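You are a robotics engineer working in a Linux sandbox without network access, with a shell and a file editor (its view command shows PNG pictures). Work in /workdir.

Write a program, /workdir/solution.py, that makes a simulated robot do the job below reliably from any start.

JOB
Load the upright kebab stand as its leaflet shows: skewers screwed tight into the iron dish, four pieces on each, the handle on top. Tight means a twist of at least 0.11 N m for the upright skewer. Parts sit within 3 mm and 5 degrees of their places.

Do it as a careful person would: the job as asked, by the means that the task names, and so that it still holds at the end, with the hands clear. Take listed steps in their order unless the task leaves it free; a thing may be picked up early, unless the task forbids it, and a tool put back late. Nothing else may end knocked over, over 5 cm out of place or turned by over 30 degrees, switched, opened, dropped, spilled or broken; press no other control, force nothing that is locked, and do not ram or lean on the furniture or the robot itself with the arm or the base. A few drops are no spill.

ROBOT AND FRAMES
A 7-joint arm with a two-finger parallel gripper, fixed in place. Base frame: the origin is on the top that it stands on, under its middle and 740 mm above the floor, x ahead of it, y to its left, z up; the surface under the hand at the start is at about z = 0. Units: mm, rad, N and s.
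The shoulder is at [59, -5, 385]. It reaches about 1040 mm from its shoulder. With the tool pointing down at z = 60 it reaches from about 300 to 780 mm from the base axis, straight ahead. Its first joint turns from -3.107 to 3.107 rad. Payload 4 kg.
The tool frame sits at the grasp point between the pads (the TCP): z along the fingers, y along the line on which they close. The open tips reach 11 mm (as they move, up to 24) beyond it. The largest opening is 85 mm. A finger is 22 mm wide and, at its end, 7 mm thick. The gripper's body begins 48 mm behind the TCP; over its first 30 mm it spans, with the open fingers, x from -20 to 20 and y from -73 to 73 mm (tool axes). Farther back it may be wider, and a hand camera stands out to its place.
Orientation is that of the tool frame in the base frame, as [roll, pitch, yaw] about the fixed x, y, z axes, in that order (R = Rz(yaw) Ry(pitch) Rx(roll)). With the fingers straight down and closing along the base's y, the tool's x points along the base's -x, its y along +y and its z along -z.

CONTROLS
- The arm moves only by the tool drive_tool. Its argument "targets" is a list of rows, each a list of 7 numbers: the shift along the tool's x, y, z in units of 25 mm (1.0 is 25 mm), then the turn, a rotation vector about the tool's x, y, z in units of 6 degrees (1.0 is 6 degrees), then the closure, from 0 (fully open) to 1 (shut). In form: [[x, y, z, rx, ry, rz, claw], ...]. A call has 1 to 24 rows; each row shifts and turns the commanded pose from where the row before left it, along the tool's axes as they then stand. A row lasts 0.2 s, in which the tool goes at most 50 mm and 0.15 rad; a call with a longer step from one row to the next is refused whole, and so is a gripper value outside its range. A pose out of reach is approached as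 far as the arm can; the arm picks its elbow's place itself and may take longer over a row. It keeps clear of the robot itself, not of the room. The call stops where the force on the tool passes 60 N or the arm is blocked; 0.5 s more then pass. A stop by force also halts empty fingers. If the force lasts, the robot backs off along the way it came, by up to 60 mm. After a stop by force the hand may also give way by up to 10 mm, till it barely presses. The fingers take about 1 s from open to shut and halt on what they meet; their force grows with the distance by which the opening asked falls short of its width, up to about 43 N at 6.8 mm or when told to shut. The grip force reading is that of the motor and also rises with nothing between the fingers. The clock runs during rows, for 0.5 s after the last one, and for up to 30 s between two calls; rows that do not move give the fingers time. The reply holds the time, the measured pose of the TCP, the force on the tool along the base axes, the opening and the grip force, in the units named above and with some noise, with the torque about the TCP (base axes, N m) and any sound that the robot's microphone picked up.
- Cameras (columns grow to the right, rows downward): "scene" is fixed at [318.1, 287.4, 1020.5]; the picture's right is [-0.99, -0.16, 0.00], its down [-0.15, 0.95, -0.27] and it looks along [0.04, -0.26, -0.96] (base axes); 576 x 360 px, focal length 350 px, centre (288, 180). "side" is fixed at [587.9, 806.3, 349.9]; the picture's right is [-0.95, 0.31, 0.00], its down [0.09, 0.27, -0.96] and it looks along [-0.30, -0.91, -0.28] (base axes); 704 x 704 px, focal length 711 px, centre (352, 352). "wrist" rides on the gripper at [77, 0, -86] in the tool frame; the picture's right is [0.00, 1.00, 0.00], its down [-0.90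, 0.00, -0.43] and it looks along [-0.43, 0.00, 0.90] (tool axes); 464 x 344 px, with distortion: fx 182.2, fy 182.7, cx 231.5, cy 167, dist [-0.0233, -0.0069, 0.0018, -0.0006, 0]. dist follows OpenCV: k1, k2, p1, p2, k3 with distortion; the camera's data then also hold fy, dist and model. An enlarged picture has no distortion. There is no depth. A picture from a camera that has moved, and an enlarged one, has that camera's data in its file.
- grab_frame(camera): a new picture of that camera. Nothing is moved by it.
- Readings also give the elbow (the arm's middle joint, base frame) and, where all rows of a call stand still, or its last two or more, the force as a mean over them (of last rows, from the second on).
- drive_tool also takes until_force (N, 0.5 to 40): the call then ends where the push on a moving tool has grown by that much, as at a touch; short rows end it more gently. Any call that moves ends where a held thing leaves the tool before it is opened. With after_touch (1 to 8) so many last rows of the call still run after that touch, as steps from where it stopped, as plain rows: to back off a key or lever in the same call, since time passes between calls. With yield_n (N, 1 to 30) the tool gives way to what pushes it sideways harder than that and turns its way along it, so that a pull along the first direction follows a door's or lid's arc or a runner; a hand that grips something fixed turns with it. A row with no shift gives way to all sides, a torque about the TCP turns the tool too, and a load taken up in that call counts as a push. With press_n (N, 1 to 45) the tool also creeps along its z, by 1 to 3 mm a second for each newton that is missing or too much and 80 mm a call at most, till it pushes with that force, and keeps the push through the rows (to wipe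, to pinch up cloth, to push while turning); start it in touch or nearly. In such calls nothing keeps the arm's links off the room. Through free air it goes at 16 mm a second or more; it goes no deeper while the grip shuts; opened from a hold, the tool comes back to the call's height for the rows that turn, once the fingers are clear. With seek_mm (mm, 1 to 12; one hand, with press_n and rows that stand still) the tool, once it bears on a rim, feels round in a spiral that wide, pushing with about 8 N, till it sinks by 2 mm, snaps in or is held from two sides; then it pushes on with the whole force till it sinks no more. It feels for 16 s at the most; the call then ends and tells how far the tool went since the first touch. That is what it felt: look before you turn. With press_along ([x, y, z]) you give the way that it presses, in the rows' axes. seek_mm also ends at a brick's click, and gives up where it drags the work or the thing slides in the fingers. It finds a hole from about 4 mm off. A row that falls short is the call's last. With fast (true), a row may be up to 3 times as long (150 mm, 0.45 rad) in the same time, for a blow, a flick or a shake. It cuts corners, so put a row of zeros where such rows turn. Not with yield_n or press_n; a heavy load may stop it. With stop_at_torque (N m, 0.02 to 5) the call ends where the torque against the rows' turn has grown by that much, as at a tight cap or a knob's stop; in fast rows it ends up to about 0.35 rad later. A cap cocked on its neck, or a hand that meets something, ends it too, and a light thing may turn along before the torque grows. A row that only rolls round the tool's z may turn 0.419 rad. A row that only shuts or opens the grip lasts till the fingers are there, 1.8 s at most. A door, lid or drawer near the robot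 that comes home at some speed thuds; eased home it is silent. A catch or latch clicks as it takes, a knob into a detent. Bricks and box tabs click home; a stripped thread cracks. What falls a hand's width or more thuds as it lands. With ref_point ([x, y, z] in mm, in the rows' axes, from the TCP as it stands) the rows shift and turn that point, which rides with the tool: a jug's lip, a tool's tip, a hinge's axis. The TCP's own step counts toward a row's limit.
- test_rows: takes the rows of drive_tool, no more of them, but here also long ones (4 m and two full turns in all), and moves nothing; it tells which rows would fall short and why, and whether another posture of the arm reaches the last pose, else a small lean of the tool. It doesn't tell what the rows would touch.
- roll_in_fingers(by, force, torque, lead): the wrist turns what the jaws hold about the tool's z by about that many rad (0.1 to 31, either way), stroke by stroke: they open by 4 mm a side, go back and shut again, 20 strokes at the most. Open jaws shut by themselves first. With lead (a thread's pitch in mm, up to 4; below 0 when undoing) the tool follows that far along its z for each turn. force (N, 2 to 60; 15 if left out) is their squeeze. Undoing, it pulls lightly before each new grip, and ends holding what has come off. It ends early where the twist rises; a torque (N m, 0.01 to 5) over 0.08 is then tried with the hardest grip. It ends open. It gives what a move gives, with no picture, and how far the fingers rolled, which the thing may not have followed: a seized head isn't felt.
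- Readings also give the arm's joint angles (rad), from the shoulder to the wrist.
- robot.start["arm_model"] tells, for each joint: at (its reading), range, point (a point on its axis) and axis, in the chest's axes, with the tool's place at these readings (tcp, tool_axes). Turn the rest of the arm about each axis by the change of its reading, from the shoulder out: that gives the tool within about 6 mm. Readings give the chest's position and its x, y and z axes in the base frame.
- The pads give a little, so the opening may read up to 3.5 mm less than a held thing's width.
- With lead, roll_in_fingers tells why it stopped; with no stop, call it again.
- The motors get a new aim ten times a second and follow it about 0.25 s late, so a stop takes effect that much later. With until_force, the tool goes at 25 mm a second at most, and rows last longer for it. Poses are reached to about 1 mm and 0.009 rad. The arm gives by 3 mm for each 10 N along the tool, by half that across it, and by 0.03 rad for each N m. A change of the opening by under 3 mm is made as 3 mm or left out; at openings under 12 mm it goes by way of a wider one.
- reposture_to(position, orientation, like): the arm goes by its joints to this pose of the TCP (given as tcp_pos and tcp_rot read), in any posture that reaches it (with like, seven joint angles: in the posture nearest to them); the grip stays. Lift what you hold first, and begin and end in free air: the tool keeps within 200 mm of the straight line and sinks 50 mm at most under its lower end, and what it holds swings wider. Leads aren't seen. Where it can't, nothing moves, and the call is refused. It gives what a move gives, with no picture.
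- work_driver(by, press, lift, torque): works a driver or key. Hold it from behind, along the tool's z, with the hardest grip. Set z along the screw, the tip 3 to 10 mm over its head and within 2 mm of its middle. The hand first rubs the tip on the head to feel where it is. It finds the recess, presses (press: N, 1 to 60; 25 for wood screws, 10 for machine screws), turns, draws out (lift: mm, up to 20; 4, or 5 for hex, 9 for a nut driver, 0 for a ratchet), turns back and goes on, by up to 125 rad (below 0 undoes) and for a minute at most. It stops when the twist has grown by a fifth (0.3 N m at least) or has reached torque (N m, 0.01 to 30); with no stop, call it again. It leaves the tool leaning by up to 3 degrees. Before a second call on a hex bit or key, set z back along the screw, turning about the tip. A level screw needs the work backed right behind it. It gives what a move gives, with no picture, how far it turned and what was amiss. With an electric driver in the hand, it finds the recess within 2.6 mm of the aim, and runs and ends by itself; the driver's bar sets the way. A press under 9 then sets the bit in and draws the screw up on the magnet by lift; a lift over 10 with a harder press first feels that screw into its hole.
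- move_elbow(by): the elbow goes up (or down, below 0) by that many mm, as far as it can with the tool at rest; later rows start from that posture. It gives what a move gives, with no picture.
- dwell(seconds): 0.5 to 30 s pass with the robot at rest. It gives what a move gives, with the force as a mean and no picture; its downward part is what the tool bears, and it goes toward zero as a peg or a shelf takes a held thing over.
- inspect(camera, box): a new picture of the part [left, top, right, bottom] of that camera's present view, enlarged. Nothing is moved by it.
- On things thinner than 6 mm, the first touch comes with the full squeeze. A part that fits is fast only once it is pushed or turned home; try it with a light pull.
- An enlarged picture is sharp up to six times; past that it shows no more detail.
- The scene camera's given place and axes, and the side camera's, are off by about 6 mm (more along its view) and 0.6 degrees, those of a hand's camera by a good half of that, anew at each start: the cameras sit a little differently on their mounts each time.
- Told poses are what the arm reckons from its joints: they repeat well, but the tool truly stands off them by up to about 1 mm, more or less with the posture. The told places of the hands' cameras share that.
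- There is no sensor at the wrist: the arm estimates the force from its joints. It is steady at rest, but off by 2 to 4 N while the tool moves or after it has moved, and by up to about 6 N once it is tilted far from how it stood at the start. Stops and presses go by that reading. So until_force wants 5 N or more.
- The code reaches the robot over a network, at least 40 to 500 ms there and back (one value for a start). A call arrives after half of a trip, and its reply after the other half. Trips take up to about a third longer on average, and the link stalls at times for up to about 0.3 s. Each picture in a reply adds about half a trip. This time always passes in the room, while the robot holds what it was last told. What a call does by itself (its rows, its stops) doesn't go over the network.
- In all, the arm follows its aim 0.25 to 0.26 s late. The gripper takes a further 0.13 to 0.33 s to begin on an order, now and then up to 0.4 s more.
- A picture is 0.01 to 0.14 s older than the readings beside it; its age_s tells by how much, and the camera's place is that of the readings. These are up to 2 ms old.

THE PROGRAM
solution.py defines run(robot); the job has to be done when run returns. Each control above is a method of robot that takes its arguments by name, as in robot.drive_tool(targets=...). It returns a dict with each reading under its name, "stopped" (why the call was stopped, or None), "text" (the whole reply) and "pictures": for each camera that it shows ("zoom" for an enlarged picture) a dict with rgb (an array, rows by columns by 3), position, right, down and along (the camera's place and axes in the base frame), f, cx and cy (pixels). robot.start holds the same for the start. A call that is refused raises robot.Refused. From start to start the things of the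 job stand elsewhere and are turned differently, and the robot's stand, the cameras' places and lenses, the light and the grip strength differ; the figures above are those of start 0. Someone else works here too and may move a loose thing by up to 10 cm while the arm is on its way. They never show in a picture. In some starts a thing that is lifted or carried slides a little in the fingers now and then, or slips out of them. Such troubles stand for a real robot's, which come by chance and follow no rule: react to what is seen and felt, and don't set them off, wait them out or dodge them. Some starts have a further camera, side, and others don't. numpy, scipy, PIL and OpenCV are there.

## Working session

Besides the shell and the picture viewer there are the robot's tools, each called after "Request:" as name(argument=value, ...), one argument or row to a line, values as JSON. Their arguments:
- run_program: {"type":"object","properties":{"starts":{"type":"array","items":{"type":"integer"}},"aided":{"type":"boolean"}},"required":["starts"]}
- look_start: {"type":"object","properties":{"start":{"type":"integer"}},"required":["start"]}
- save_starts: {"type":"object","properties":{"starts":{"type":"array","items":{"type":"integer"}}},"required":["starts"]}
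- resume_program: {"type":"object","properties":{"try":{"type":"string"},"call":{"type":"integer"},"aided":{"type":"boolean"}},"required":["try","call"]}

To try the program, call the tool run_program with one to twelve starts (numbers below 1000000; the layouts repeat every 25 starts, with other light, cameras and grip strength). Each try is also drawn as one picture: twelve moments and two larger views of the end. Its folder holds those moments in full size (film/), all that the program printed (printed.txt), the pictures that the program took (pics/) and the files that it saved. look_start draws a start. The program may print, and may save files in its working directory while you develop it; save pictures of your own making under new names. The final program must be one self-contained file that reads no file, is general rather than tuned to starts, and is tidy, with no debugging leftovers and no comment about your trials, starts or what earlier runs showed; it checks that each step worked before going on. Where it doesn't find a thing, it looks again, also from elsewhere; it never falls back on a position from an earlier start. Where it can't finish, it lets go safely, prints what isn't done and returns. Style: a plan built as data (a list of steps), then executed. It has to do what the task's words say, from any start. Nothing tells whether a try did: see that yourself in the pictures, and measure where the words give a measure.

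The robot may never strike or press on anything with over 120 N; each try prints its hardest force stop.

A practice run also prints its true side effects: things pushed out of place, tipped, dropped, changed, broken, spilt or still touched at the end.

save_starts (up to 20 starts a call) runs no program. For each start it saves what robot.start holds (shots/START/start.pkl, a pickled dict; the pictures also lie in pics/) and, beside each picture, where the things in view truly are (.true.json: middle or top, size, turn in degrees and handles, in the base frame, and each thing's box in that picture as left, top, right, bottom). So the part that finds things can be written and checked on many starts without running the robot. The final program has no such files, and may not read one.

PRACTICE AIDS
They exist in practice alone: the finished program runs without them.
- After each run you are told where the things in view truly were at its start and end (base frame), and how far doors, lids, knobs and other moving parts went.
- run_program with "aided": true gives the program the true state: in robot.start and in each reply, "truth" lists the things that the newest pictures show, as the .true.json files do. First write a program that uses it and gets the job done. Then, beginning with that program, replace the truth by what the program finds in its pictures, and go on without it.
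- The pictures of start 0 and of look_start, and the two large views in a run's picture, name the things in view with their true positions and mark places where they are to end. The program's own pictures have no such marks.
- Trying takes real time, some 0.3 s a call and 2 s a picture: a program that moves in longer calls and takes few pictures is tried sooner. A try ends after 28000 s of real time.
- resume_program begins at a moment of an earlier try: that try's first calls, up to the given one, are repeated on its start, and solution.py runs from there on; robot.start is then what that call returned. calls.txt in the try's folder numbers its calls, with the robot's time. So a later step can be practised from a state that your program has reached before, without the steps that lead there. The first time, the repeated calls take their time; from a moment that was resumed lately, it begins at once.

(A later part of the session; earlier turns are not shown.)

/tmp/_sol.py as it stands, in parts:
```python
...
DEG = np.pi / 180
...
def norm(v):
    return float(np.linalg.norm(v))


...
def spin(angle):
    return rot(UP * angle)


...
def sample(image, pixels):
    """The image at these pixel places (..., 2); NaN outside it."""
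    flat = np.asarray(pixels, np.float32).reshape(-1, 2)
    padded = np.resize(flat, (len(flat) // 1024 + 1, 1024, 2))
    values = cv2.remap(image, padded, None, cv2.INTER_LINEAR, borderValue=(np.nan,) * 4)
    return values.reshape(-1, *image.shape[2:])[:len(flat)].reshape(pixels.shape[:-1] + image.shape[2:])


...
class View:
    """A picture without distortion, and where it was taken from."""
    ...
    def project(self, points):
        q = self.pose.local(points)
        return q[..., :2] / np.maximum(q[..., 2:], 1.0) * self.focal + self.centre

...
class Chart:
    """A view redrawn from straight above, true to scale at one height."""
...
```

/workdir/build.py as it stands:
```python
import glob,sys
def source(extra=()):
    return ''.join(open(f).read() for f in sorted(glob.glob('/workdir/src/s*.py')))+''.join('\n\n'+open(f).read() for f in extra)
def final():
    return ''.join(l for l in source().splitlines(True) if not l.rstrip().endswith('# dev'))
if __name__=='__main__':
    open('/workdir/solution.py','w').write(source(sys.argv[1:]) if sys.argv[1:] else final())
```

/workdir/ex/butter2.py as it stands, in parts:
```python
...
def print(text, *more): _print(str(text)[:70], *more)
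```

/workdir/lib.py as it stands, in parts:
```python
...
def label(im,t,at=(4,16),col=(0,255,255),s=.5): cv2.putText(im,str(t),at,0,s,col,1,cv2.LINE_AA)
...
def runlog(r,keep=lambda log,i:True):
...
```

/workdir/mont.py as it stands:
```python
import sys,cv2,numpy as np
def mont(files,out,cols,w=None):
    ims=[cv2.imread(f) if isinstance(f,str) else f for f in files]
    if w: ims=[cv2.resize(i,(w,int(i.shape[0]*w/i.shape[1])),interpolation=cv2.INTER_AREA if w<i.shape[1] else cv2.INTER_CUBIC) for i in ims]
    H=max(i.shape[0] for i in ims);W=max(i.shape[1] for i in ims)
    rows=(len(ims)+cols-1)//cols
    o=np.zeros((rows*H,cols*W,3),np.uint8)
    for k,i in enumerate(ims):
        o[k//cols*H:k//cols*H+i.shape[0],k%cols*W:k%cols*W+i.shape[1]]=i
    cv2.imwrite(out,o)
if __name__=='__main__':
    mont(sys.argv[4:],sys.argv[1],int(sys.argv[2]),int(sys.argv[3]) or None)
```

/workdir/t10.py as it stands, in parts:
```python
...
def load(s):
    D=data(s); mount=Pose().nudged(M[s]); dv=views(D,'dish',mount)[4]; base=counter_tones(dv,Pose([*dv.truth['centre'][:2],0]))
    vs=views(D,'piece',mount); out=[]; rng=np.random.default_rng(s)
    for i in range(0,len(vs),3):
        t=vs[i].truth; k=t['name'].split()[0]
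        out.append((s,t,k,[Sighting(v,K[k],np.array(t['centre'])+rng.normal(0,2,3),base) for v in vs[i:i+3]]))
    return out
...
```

View /workdir/v/a.png

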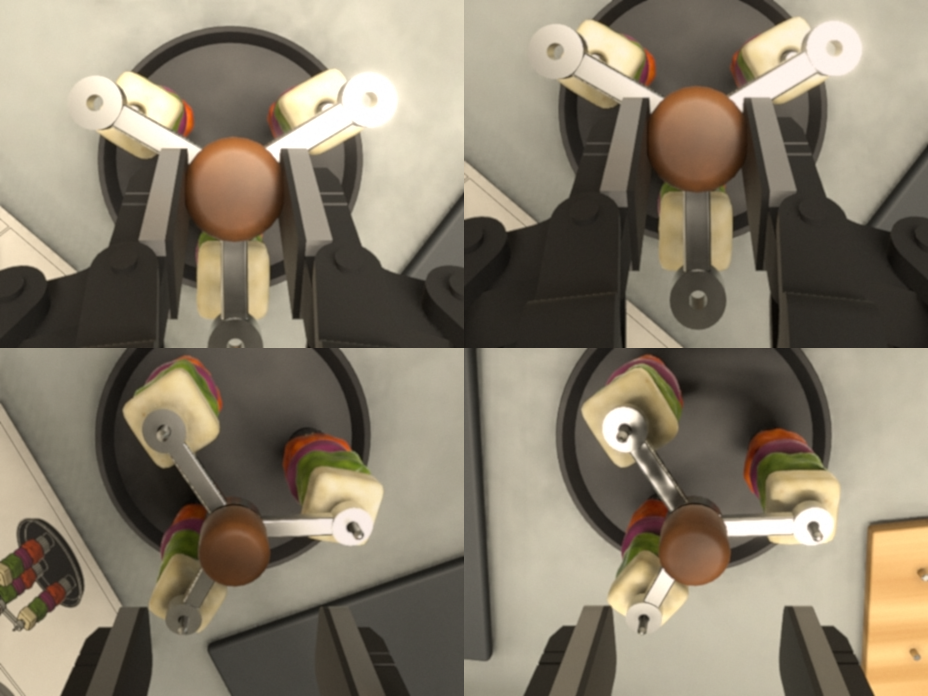

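```bash
cd /workdir; cat > t46.py <<'E'
from lib import *
d='runs/031_start1103/pics/'
L=runlog('032_start1103',lambda log,i:i<5); mount=L['log'][2]['views'][0].mount
fs=sorted(glob.glob(d+'*_zoom.json'),key=lambda f:int(f.split('/')[-1].split('_')[0]))
c=np.array([301,271,52.]); ims=[]
for f in fs:
    n=int(f.split('/')[-1].split('_')[0]); j=json.load(open(f))
    if j['f']<200 or n<400: continue
    j['rgb']=cv2.imread(f[:-4]+'png')[...,::-1].copy(); v=View(j,mount)
    px=v.project(c)
    if not(20<px[0]<444 and 20<px[1]<324) or norm(v.pose.p-c)>330: continue
    ch=Chart(v,c,36,0.3)
    im=np.nan_to_num(sample(np.ascontiguousarray(v.rgb[...,::-1]).astype(np.float32),v.project(ch.points))).astype(np.uint8)[::-1].copy()
    P=(np.array([[-1,-1],[1,-1],[1,1],[-1,1]])*20@spin(118*DEG)[:2,:2].T)/0.3*[1,-1]+120
    cv2.polylines(im,[P.astype(np.int32)],True,(0,255,0),1,cv2.LINE_AA); label(im,n); ims.append(im)
print(len(ims)); mont(ims[:20],'v/a.png',5)
E
python t46.py
```

```text
31
```

View /workdir/v/a.png

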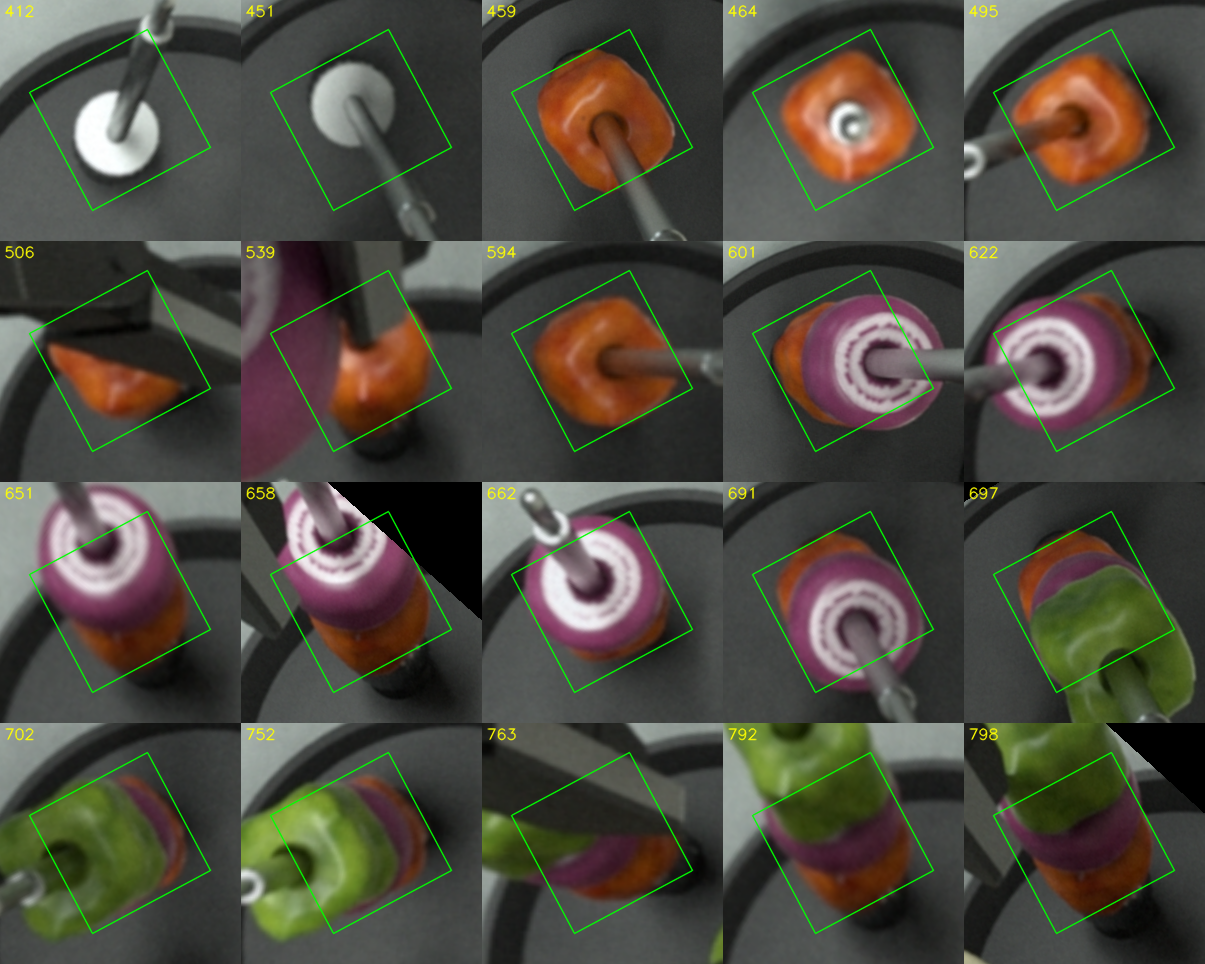

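```bash
cd /workdir && python build.py && python lint.py; wc -l solution.py; ls
```

```text
unused def run
unused local edges _eye
2510 solution.py
build.py
dims.py
ed.py
ex
keep_020.py
keep_025.py
keep_027.py
keep_031.py
lib.py
lint.py
m1.py
m2.py
mont.py
mounts.pkl
pics
runs
shots
solution.py
src
src_027
src_031
start0
t1.py
t10.py
t11.py
t12.py
t13.py
t14.py
t15.py
t16.py
t17.py
t18.py
t19.py
t2.py
t20.py
t21.py
t22.py
t23.py
t24.py
t25.py
t26.py
t27.py
t28.py
t29.py
t3.py
t30.py
t31.py
t32.py
t33.py
t34.py
t35.py
t36.py
t37.py
t38.py
t39.py
t4.py
t40.py
t41.py
t42.py
t43.py
t44.py
t45.py
t46.py
t5.py
t6.py
t7.py
t8.py
t9.py
truths.txt
v
```

```bash
cd /workdir && cat src/s9b_job.py src/s9c_plan.py
```

```text
# --------------------------------------------------------------------------
# The steps of the job
# --------------------------------------------------------------------------

THREAD_TURNS = 4.0
TIGHT = 0.22
HANDLE_SEAT = LEDGE + 1.0


class Job:
    """Each step checks its own result, raises Trouble if that is lacking, and can then be tried again."""

    def __init__(self, robot):
        self.world = World()
        self.arm = Arm(robot, self.world.solids)
        self.eyes = Eyes(robot, self.arm, self.world)
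        self.hands = Hands(self.arm, self.world, self.eyes)
        self.posts = []
        self.wound = {}
        self.offered = set()

    def survey(self):
        self.eyes.survey()

    def calibrate(self):
        self.eyes.calibrate()

    def chart(self):
        """Also settles the order of the studs: the one that is hardest to get round comes first."""
        self.eyes.chart()
        reaches = [norm((self.world.dish(at) - SHOULDER)[:2]) for at in POSTS]
        self.posts = sorted(range(len(POSTS)), key=lambda k: -abs(reaches[k] - 450))

    def on_post(self, k, height, turn=0.0):
        """A pose on the axis of a stud, with x pointing away from the dish's middle."""
        return self.world.dish @ Pose(POSTS[k] + UP * height, spin(bearing(POSTS[k]) + turn))

    def over(self, target, k, height):
        """The target, moved onto the stud's axis as it was last measured."""
        return Pose(self.on_post(k, height).p, target.R)

    # Skewers

    def stand_skewer(self, number):
        """Sets a skewer on its stud and starts the thread."""
        world, arm, hands, k = self.world, self.arm, self.hands, self.posts[number]
        if world.stacks[k]:
            return
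        part = self.eyes.skewer()
        if part.pose.tilt > 20 * DEG:
            if not hands.move_to_slate(part):
                part.snags += 1
                raise Trouble("no way to grip the fallen skewer")
            part = self.eyes.skewer()
        places = [(0.0, [self.on_post(k, STUD_TOP + 50, turn), self.on_post(k, BOSS_TOP, turn - 70 * DEG),
                         self.on_post(k, BOSS_TOP, turn - 35 * DEG), self.on_post(k, BOSS_TOP, turn)])
                  for turn in np.arange(0, 360, 20) * DEG]
        move = hands.choose(part, places)
        if move is None:
            part.snags += 1
            raise Trouble("no way to grip the skewer")
        poses = move.poses
        hands.take(move)
        hands.lift()
        hands.bring([poses[0], poses[-1], poses[1]])
        self.eyes.stand()
        view = self.eyes.cameras.close(hands.held_pose()([[0, 0, 0], [0, 0, ROD_TOP]]), 18)
        pose, support = fit(SKEWER, hands.held_pose(), [view], spread(0.7, 0.5, 0.4, 0.01), 8)
        note("held skewer", [view], support, hands.held_pose().local(pose.p), angle_between(pose.axis, hands.held_pose().axis) / DEG)  # dev
        if support < 0.3:
            raise Trouble("the skewer has shifted in the fingers")
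        hands.carry(arm.pose.inverse() @ pose)
        for offset in [0 * UP, *ring(1.3, 6, arm.pose.yaw), *ring(2.6, 10)]:
            hands.place(self.over(poses[0], k, STUD_TOP + 2.5).shifted(offset), 0.5)
            hands.feel(hands.for_part(self.over(poses[0], k, BOSS_TOP - 1).shifted(offset)), 1.5, 8.0)
            foot = world.dish.local(hands.held_pose().p)[2]
            note("stud", [], offset, foot, arm.force)  # dev
            if foot < STUD_TOP - 3.2:
                break
            arm.line(arm.pose.raised(4), 4.0)
        else:
            raise Trouble("the skewer does not find its stud")
        if foot < BOSS_TOP + 1:
            raise Trouble("the skewer met no stud")
        solids, self.wound[k] = world.solids(), 0.0
        world.stacks[k].append(Part("skewer", Pose(POSTS[k] + UP * (BOSS_TOP + 2))))
        try:
            self.wound[k] = hands.sweep(hands.held_pose().p, -2 * np.pi, solids, PITCH)
        finally:
            hands.let_go()
        note("stood", [], self.wound[k] / DEG)  # dev

    def wind(self, number):
        """Runs the skewer down its thread by the rod, until the rod slips in the fingers."""
        world, arm, hands, k = self.world, self.arm, self.hands, self.posts[number]
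        self.stand_skewer(number)
        skewer = world.stacks[k][0]
        hold, lean = self.best_stroke(k)
        grasp = hold.grasp(lean)
        pose = self.on_post(k, skewer.pose.p[2]) @ grasp
        arm.grip(hold.open)
        hands.go(pose.raised(60), [pose])
        self.eyes.stand()
        pose = self.on_post(k, skewer.pose.p[2]) @ grasp
        arm.line(pose.raised(45))
        if hands.feel(pose, 5.0):
            raise Trouble("the fingers do not get round the skewer")
        centre, solids, pinched = self.on_post(k, 0).p, world.solids(but=skewer), grasp.local(UP * hold.height)
        for _ in range(30):
            left = self.unwound(k)
            if not left:
                break
            hands.sweep(centre, left, solids)
            arm.settle(hand_at(at_height(centre, arm.pose(pinched)[2]), hand_axes(arm.pose.yaw, lean), pinched[2]),
                       pinched, 0.6)
            arm.grip(hold.shut)
            if not arm.gripping():
                world.stacks[k].clear()
                world.mislay(skewer, centre)
                raise Trouble("the skewer is not between the fingers")
            force = arm.force  # dev
            turned = hands.sweep(centre, -left, solids, PITCH)
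            self.wound[k] += turned
            note("stroke", [], turned / DEG, lean / DEG, force, arm.force, arm.joints[[2, 4, 6]])  # dev
            arm.grip(hold.open)
        else:
            raise Trouble("there is no room to turn the skewer")
        arm.line(arm.pose.raised(60))
        skewer.pose = Pose(POSTS[k] + UP * BOSS_TOP)

    def unwound(self, k):
        """The angle by which the rod is still to be turned, or zero if that is not worth a stroke."""
        left = THREAD_TURNS * 2 * np.pi - self.wound[k]
        return left if left >= 30 * DEG else 0.0

    def best_stroke(self, k):
        """A hold on this skewer, and the lean that allows long strokes round it."""
        skewer = self.world.stacks[k][0]
        solids, centre = self.world.solids(but=skewer), self.on_post(k, 0).p
        best = (0.0, None, None)
        for lean in np.array([0, 6, -6, 12, -12, 18, -18, 26, -26]) * DEG:
            if 5.4 * (1 - abs(lean)) <= best[0]:
                break
            for hold in (Hold(skewer, turn * DEG, height=102.0) for turn in range(0, 360, 45)):
                pose = self.on_post(k, BOSS_TOP) @ hold.grasp(lean)
                if self.hands.strain([pose.raised(60), pose], hold.open, solids, 4.0) < 30:
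                    arc = 4 * DEG * sum(len(self.hands.swing_round(pose, centre, way, hold.open, solids, 4.0))
                                        for way in (-2 * np.pi, 2 * np.pi))
                    merit = arc * (1 - abs(lean)) - 0.02 * abs(twist_of(pose) - twist_of(self.arm.pose))
                    best = max(best, (merit, hold, lean), key=lambda stroke: stroke[0])
        if best[1] is None:
            raise Unreachable("there is no room to turn the skewer")
        return best[1:]

    def tighten(self, number):
        """Turns the knurled nut a little at a time, with the hardest grip.

        It is tight once it holds the twist, begins to turn the heavy dish, or stands still as the fingers slip.
        """
        world, arm, hands, k = self.world, self.arm, self.hands, self.posts[number]
        if not world.stacks[k] or self.unwound(k):
            self.wind(number)
        opening = NUT_WIDTH + 10.5
        lean, azimuth, arc = self.best_pinch(k, opening)

        def pinch(turned):
            return hand_at(self.on_post(k, BOSS_TOP + NUT_HEIGHT / 2).p, hand_axes(azimuth - turned, lean), 13.5)

        arm.grip(opening)
        hands.go(backed(pinch(0), 70), [pinch(arc), pinch(0)])
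        self.eyes.stand()
        hands.approach(pinch(0), 0.6)
        turned, tight, yaws, twists, waves = 0.0, False, [world.dish.yaw], [0.0, 0.0], []
        while not tight and len(waves) < 14:
            step = (4 if max(twists[-2:]) > TIGHT else 6) * DEG
            if turned + step > arc:
                arm.follow([pinch(angle) for angle in np.linspace(turned, 0, 8)])
                turned = 0.0
            arm.grip(0.0)
            if not NUT_WIDTH - 3.6 < arm.opening < NUT_WIDTH + 3:
                raise Trouble("the nut is not between the fingers")
            arm.follow([pinch(turned + share * step) for share in (0.5, 1.0)], 2.0)
            turned += step
            held = self.twist_about(k)
            arm.grip(opening)
            twists.append(held - self.twist_about(k))
            view = self.eyes.stand_view()
            self.eyes.stand(view)
            yaws.append(world.dish.yaw)
            waves.append(knurl_wave(view, self.on_post(k, BOSS_TOP)))
            dish_follows = wrap(yaws[-2] - yaws[-1]) > 1.2 * DEG and wrap(yaws[0] - yaws[-1]) > 2 * DEG
            nut_stands = len(waves) >= 6 and abs(sum(waves[-4:])) > 0.88 * np.abs(waves[-4:]).sum()
            tight = dish_follows or nut_stands or np.mean(twists[-3:]) >= TIGHT
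            note("pinch", [], lean / DEG, arc / DEG, len(yaws) - 1, twists[-1], wrap(yaws[-1] - yaws[0]) / DEG, dish_follows, nut_stands)  # dev
        arm.line(backed(arm.pose, 70))
        if not tight:
            self.wound[k] -= 3 * np.pi
            raise Trouble("the skewer is not tight yet")

    def twist_about(self, k):
        arm = self.arm
        return arm.torque[2] + np.cross(arm.pose.p - self.on_post(k, 0).p, arm.force)[2] / 1000

    def best_pinch(self, k, opening):
        """The lean and turn at which the fingers get round the nut, and how far they can turn it from there."""
        solids, nut = self.world.solids(), self.on_post(k, BOSS_TOP + NUT_HEIGHT / 2).p
        best = (np.inf, None, None, None)
        for (cost, lean), turn in itertools.product(((0, 37), (5, 33), (10, 42), (20, -45), (25, -50), (25, -40)),
                                                    np.arange(0, 360, 8) * DEG):
            pose = hand_at(nut, hand_axes(turn, lean * DEG), 13.5)
            if cost < best[0]:
                cost += self.hands.strain([backed(pose, 70), backed(pose, 35), pose], opening, solids, 1.0)
            if cost < best[0]:
                path = self.hands.swing_round(pose, nut, -41 * DEG, opening, solids, 1.0)
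                if len(path) >= 3:
                    way_out = [backed(path[-1], 70), backed(path[-1], 35)]
                    cost += 4 * (10 - len(path)) + self.hands.strain(way_out, opening, solids)
                    best = min(best, (cost, lean * DEG, turn, len(path) * 4 * DEG), key=lambda choice: choice[0])
        if best[1] is None:
            raise Unreachable("the fingers cannot get round the nut")
        return best[1:]

    # Pieces

    def threading(self, name, k):
        """A move that takes a piece of this kind onto the skewer.

        A piece that leans, lies on its side or is hard to get at is stood on the slate first.
        """
        world, eyes, hands = self.world, self.eyes, self.hands
        kind = KINDS[name]
        heights = TIP + kind.height / 2 + 40, max(world.seat(name, k).p[2] + 1, LEDGE - 12)
        places = [(0.0 if turn % 90 == 0 else 150.0 if kind.square else 3.0,
                   [self.on_post(k, height, turn * DEG) for height in heights])
                  for turn in sorted(range(0, 360, 15), key=lambda turn: turn % 90)]
        piece, moved = eyes.piece(name), False
        for _ in range(5):
            move = hands.choose(piece, places) if piece.pose.tilt < DEG else None
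            if move and (move.cost < 150 or moved):
                return move
            stood = hands.move_to_slate(piece)
            if stood is None:
                piece.snags += 1
                self.make_room(piece)
            moved = stood is not None and eyes.measure_piece(stood)
            piece = stood if moved else eyes.piece(name)
        raise Trouble(f"no way to grip the {name} piece")

    def make_room(self, piece):
        """Moves the nearest other piece away from this one, or else draws this one aside."""
        near = [other for other in self.world.loose
                if other.kind and other is not piece and norm(other.pose.p - piece.pose.p) < 90]
        for other in sorted(near, key=lambda other: norm(other.pose.p - piece.pose.p)):
            if self.eyes.measure_piece(other) and self.hands.move_to_slate(other):
                return
        self.hands.drag(piece)

    def thread(self, name, number):
        """Threads a piece, unless one has come to lie in its place in an earlier attempt."""
        world, k = self.world, self.posts[number]
        if not ((name, k) in self.offered and self.eyes.sits_on(name, k, 2)):
            self.slide_on(name, k)
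            if not self.eyes.sits_on(name, k):
                raise Trouble(f"the {name} piece is not in its place")
        world.stacks[k].append(Part(name, world.seat(name, k)))

    def slide_on(self, name, k):
        world, arm, eyes, hands = self.world, self.arm, self.eyes, self.hands
        move = self.threading(name, k)
        part, poses = move.part, move.poses
        seat, over, past = world.seat(name, k).p[2], TIP + part.underside, poses[-1].p[2] - world.dish.p[2]
        hands.take(move)
        before = eyes.cameras.close(hands.held_pose().p, 40), arm.pose
        hands.lift()
        self.offered.add((name, k))
        hands.bring(poses)
        view = eyes.stand_view(hands.held_pose()(balls_in_box(-part.half, part.half)[:, :3]))
        eyes.stand(view)
        shift, alike = hole_shift(before, (view, arm.pose), hands.in_hand @ Pose(UP * part.underside))
        note("slip", [before[0], view], name, shift, alike, ((hands.in_hand.p, hands.in_hand.R), ))  # dev
        if norm(shift) > 2.5 or alike < 0.55:
            raise Trouble(f"the {name} piece has shifted in the fingers")
        for offset in [0 * UP, *ring(1.5, 4, arm.pose.yaw)]:
            start = LEDGE + part.underside + 3 if norm(offset) else over + 5
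            hands.place(self.over(poses[0], k, start).shifted(offset), 0.8)
            hands.feel(hands.for_part(self.over(poses[0], k, past).shifted(offset)), 3.0, 6.0)
            height = world.dish.local(hands.held_pose().p)[2]
            note("thread", [], offset, height - part.underside, arm.force, arm.opening)  # dev
            if height - part.underside < LEDGE - 4:
                break
            if height > over - 6:
                raise Trouble(f"the {name} piece missed the skewer")
        else:
            raise Trouble(f"the {name} piece hangs on the skewer's shoulder")
        heights = np.arange(height, seat + 0.5, -1.0)
        if len(heights) > 2:
            path = [arm.pose.raised(z - height) for z in heights]
            gaps = clearance(path, arm.balls(hands.hold.open, np.zeros((0, 4))), world.solids())
            clear = [gap > 2.0 and reachable(pose) for gap, pose in zip(gaps, path)] + [False]
            hands.feel(path[max(clear.index(False) - 1, 0)], 4.0, 6.0)
        note("release", [], world.dish.local(hands.held_pose().p)[2] - seat)  # dev
        hands.let_go()
        arm.line(arm.pose.raised(max(TIP + 30 - arm.pose.p[2], 10)), 12.0)

    def square(self, number):
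        """Pinches the topmost cube where it lies, since it may have spun on the skewer as it was let go."""
        world, arm, hands, k = self.world, self.arm, self.hands, self.posts[number]
        cube = world.stacks[k][-1]
        seat, rod = world.dish @ cube.pose, post(self.on_post(k, 0), ROD_WIDTH / 2, 0, TIP, 3.0)
        move = hands.choose(Part(cube.name, seat), [(0.0, [seat])], world.solids(but=cube) + [rod])
        if move is None:
            raise Unreachable("the fingers cannot get round it")
        arm.grip(move.hold.open)
        hands.go(backed(seat @ move.grasp, 70), [seat @ move.grasp])
        self.eyes.stand()
        hands.approach(world.dish @ cube.pose @ move.grasp, 0.8)
        arm.grip(move.hold.shut)
        true = arm.gripping() and arm.opening < move.hold.width + 0.5
        note("square", [], cube.name, arm.opening, arm.squeeze, arm.force)  # dev
        arm.grip(move.hold.open)
        arm.line(backed(arm.pose, 70), 12.0)
        if not true:
            raise Trouble("it does not lie flat between the fingers")

    # The handle

    def fit_handle(self):
        world, arm, hands = self.world, self.arm, self.hands
        part = self.eyes.handle()
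        places = [(0.0, [world.dish @ Pose(UP * height, spin(turn * DEG)) for height in (TIP + 30, LEDGE)])
                  for turn in (0, 120, 240)]
        move = hands.choose(part, places, liking=lambda turn: 0.2 * abs(turn % 120 - 60))
        if move is None:
            raise Trouble("no way to grip the handle")
        turn = round(wrap(move.poses[0].yaw - world.dish.yaw) / (120 * DEG)) * 120 * DEG
        hands.take(move)
        hands.lift()
        hands.bring(move.poses)
        for _ in range(3):
            view = self.eyes.cameras.close(np.vstack([hands.held_pose()(POSTS), world.dish(np.add(POSTS, UP * TIP)),
                                                      world.dish(np.add(POSTS, UP * LEDGE))]), 14)
            self.eyes.stand()
            pose, support = fit(HANDLE, hands.held_pose(), [view], spread(1.5, 1.5, 2, 2), 8)
            note("held handle", [view], support, hands.held_pose().local(pose.p), rotvec(hands.held_pose().R.T @ pose.R) / DEG)  # dev
            if support < 0.35:
                raise Trouble("the handle has shifted in the fingers")
            hands.carry(arm.pose.inverse() @ pose)
            hands.place(world.dish @ Pose(UP * (TIP + 3), spin(turn)), 0.5)
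            hands.feel(hands.for_part(world.dish @ Pose(UP * (LEDGE + 0.3), spin(turn))), 1.5, 9.0)
            height = world.dish.local(hands.held_pose().p)[2]
            note("pins", [], height, arm.force)  # dev
            if height < TIP - 8:
                break
            hands.place(world.dish @ Pose(UP * (TIP + 30), spin(turn)))
        else:
            raise Trouble("the handle's eyes do not find the skewers")
        hands.let_go()
        part.pose = world.dish @ Pose(UP * HANDLE_SEAT, spin(turn))
        world.loose.append(part)
        arm.line(backed(arm.pose, 50))
        if not self.eyes.handle_is_at(part.pose):
            raise Trouble("the handle is not down on the skewers")

    def withdraw(self):
        arm = self.arm
        arm.line(arm.lifted(arm.pose, 300))

    def recover(self):
        """After a failed attempt, gets the hand empty and into free air, and sees whether the stand has moved."""
        arm, hands = self.arm, self.hands
        for _ in range(3):
            if hands.holding():
                try:
                    arm.line(arm.lifted(arm.pose, min(arm.pose.p[2] + 110, 260)), 10.0)
                    hands.set_down()
                except Trouble as trouble:
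                    print(f"setting down: {trouble}")
        if hands.holding():
            hands.feel(arm.pose.raised(-arm.pose.p[2]), 3.0)
        if hands.part:
            self.world.mislay(hands.part, arm.pose.p)
            hands.let_go()
        elif arm.gripping():
            arm.grip(arm.opening + 12)
        arm.rest()
        if self.posts:
            for _ in self.eyes.looks(self.world.dish.p, 240, (0,)):
                self.eyes.stand()


# --------------------------------------------------------------------------
# The plan
# --------------------------------------------------------------------------

ATTEMPTS = 6
LEAFLET_ORDER = ("orange", "onion", "green", "paneer")

# The job cannot go on past a vital step that has failed.
Step = collections.namedtuple("Step", "words action arguments vital", defaults=((), True))


def make_plan():
    plan = [
        Step("find the dish, the leaflet, the rack and the slate", Job.survey),
        Step("calibrate the hand camera on the dish", Job.calibrate),
        Step("map the loose parts", Job.chart),
    ]
    for number in range(len(POSTS)):
        plan += [
            Step(f"stand skewer {number + 1} on its stud", Job.stand_skewer, (number,)),
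            Step(f"run skewer {number + 1} down its thread", Job.wind, (number,)),
            Step(f"tighten skewer {number + 1}", Job.tighten, (number,), vital=False),
        ]
    for name, number in itertools.product(LEAFLET_ORDER, range(len(POSTS))):
        plan.append(Step(f"thread the {name} piece on skewer {number + 1}", Job.thread, (name, number)))
        if KINDS[name].square:
            plan.append(Step(f"square the {name} piece on skewer {number + 1}", Job.square, (number,), vital=False))
    return plan + [Step("put the handle on", Job.fit_handle), Step("take the hand away", Job.withdraw)]


def attempt(job, robot, step):
    """Tries a step until it has worked; tells whether it did."""
    mishaps = Trouble, robot.Refused, ValueError, cv2.error
    for _ in range(ATTEMPTS):
        note("STEP", [], step.words, job.arm.reply["t"])  # dev
        try:
            step.action(job, *step.arguments)
            return True
        except mishaps as trouble:
            print(f"{step.words}: {trouble}")
            note("TROUBLE", [], str(trouble), "" if isinstance(trouble, Trouble) else __import__("traceback").format_exc())  # dev
        try:
            job.recover()
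        except mishaps as trouble:
            print(f"clearing up: {trouble}")
    return False


def run(robot):
    job, plan, undone = Job(robot), make_plan(), []
    for index, step in enumerate(plan):
        if not attempt(job, robot, step):
            undone += plan[index:] if step.vital else [step]
            if step.vital:
                break
    print("Not done: " + "; ".join(step.words for step in undone) if undone else "The kebab stand is loaded.")
```

```bash
cd /workdir && ls src && wc -l src/* && cat src/s6*.py
```

```text
s0_head.py
s1_geom.py
s2_arm.py
s3_view.py
s4_fit.py
s5_map.py
s6_piece.py
s7_parts.py
s8_eyes.py
s9a_hands.py
s9b_job.py
s9c_plan.py
    15 src/s0_head.py
   185 src/s1_geom.py
   336 src/s2_arm.py
   172 src/s3_view.py
   169 src/s4_fit.py
   135 src/s5_map.py
   132 src/s6_piece.py
   193 src/s7_parts.py
   440 src/s8_eyes.py
   318 src/s9a_hands.py
   390 src/s9b_job.py
    58 src/s9c_plan.py
  2543 total


# --------------------------------------------------------------------------
# Measuring a piece of food from its silhouettes and its hole
# --------------------------------------------------------------------------


class Kind:
    """A rounded block with a hole along z.

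    Its lumps make it look larger than it is to the touch; the powers of its
    corners and edges run from 1 (sharp) to 2 (round).
    """

    def __init__(self, name, size, looks, powers):
        self.name, (self.width, self.height) = name, size
        self.looks, self.powers = looks, powers
        self.square = powers[0] < 2

    def extent(self, directions):
        """How far the block reaches from its middle along these directions."""
        n, (width, height), (p, q) = np.abs(directions), self.looks, self.powers
        level = width / 2 * (n[..., 0] ** p + n[..., 1] ** p) ** (1 / p)
        return (level ** q + (height / 2 * n[..., 2]) ** q) ** (1 / q)


KINDS = {kind.name: kind for kind in (
    Kind("orange", (32.0, 28.0), (33.5, 29.5), (1.47, 1.27)),
    Kind("onion", (36.0, 18.0), (36.6, 18.6), (2.0, 1.27)),
    Kind("green", (31.0, 27.0), (32.2, 28.2), (1.36, 1.30)),
    Kind("paneer", (30.0, 20.0), (31.6, 21.6), (1.24, 1.34)),
)}


class Sighting:
    """One close view of a piece: the planes that touch its silhouette, and where it shows a dark hole.

    It is looked for within the reach of a point; `screens` are the middles of pieces that may hide a part of it.
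    """

    def __init__(self, view, kind, near, base, reach, screens=()):
        self.view, self.normals = view, np.zeros((0, 3))
        scale = view.scale(near)
        rays = view.rays(np.moveaxis(np.indices(view.rgb.shape[1::-1]), 0, -1).swapaxes(0, 1))
        radii, *others = (np.linalg.norm(np.cross(rays, point - view.pose.p), axis=-1) for point in (near, *screens))
        open_by = np.min([np.full(radii.shape, np.inf), *others], 0) - 21
        relative = blur(view.tones, 0.25 * scale) - base
        like = likeness(relative, kind.name)
        if kind.name == "paneer":
            light = relative[..., 0] + base[0]
            bright = light > min(np.percentile(light[(radii > 28) & (radii < 36)], 70) + 0.2, WHITE - 0.025)
            yellow = relative[..., 2] > 0.5 * np.percentile(relative[radii < 12][:, 2], 60)
            like = np.maximum(likeness(relative, "cream") * yellow, bright & (radii < 20))
        disc = cv2.getStructuringElement(cv2.MORPH_ELLIPSE, (int(1.2 * scale) * 2 + 1,) * 2)
        mask = ndimage.binary_fill_holes((like > 0.5) & (radii < reach) & (open_by > 0)).astype(np.uint8)
        labels = cv2.connectedComponents(cv2.morphologyEx(mask, cv2.MORPH_OPEN, disc))[1]
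        inner = labels[(radii < 15) & (labels > 0)]
        self.area = 0.0
        if len(inner) == 0:
            return
        hull = cv2.convexHull(cv2.findNonZero((labels == np.bincount(inner).argmax()).astype(np.uint8)))
        self.area = cv2.contourArea(hull) / scale ** 2
        outward = circle(1, 36)[1]
        corners = hull[(hull[:, 0] @ outward.T).argmax(0), 0]
        shown = open_by[corners[:, 1], corners[:, 0]] > 1.5
        outward, touch = outward[shown], (corners + 0.5 * outward)[shown]
        self.normals = unit(np.cross(view.rays(touch - outward @ [[0, 1], [-1, 0]] * 20), view.rays(touch)))
        self.normals *= np.sign((self.normals * (view.rays(touch + outward) - view.rays(touch))).sum(1))[:, None]
        self.hull = hull  # dev
        moments = cv2.moments(hull)
        self.middle = np.array([moments["m10"], moments["m01"]]) / moments["m00"]
        inside = cv2.fillConvexPoly(np.zeros(mask.shape, np.float32), hull, 1.0)
        light = np.log(view.smooth.max(-1) + 12)
        cover = ring_mean(inside, 1 / scale, 5.5, 8)
        around = ring_mean(light * inside, 1 / scale, 5.5, 8) / np.maximum(cover, 0.01)
        dip = around - ring_mean(light, 1 / scale, 0, 3.2)
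        self.dip = (dip * (cover > 0.8) * inside).astype(np.float32)


@functools.lru_cache(maxsize=None)
def orientations(square):
    """Rotations that cover the ways in which a piece can lie."""
    found = []
    for tilt in np.arange(0, 91, 7.5) * DEG:
        count = max(1, round(48 * np.sin(tilt)))
        for way, turn in itertools.product(np.arange(count) * 2 * np.pi / count, range(0, 90 if square else 1, 6)):
            found.append(rot(heading(way) * tilt) @ spin(turn * DEG))
    return np.array(found)


def likeliest(kind, sightings, axes):
    """Of these orientations, the pose that suits the sightings best, and its misfit."""
    normals = np.vstack([s.normals for s in sightings])
    wanted = np.concatenate([s.normals @ s.view.pose.p for s in sightings]) - kind.extent(normals @ axes)
    weights = np.ones_like(wanted)
    for _ in range(4):
        weighted = weights[:, None] * normals.T
        centres = np.linalg.solve(weighted @ normals, weighted @ wanted[..., None])[..., 0]
        misses = wanted - centres @ normals.T
        weights = 1 / (1 + misses ** 2)
    misfit = np.log1p(misses ** 2).mean(1)
    evidence = np.zeros(len(axes))
    for s in sightings:
        facing = (axes[:, :, 2] * unit(s.view.pose.p - centres)).sum(1)
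        mouths = centres + axes[:, :, 2] * np.sign(facing)[:, None] * (kind.looks[1] / 2 - 0.5)
        dips = np.maximum(np.nan_to_num(sample(s.dip, s.view.project(mouths))), 0) / max(s.dip.max(), 0.8)
        trust = np.clip((np.abs(facing) - 0.4) / 0.3, 0, 1)
        evidence += dips * np.clip(np.abs(facing) / 0.4, 0, 1) - 0.25 * trust
    best = np.argmin(misfit - evidence / len(sightings))
    return Pose(centres[best], axes[best]), misfit[best]


def piece_pose(kind, sightings):
    rough = likeliest(kind, sightings, orientations(kind.square))[0]
    turns = np.array(list(itertools.product(np.arange(-7.5, 8, 1.5) * DEG, repeat=3)))
    return likeliest(kind, sightings, rough.R @ Rotation.from_rotvec(turns).as_matrix())


def hole_shift(before, after, mouth):
    """How far a held piece's top has moved between two views, along the tool's axes, and how alike it looks.

    Each view comes with the tool's pose; `mouth` is the pose of the hole's mouth in the tool's frame.
    """
    steps = np.arange(-20, 20.1, 0.25)
    grid = mouth.p + np.stack(np.meshgrid(steps, steps), -1) @ [unit(np.cross([0, 1, 0], mouth.axis)), [0, 1, 0]]
    charts = []
    for view, tool in (before, after):
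        light = np.nan_to_num(sample(np.log(view.smooth.max(-1) + 12), view.project(tool(grid))))
        charts.append(blur(light, 1.5) - blur(light, 12))
    scores = cv2.matchTemplate(charts[1], charts[0][44:-44, 44:-44], cv2.TM_CCOEFF_NORMED)
    row, column = np.unravel_index(scores.argmax(), scores.shape)
    return grid[row + 36, column + 36] - mouth.p, float(scores.max())
```

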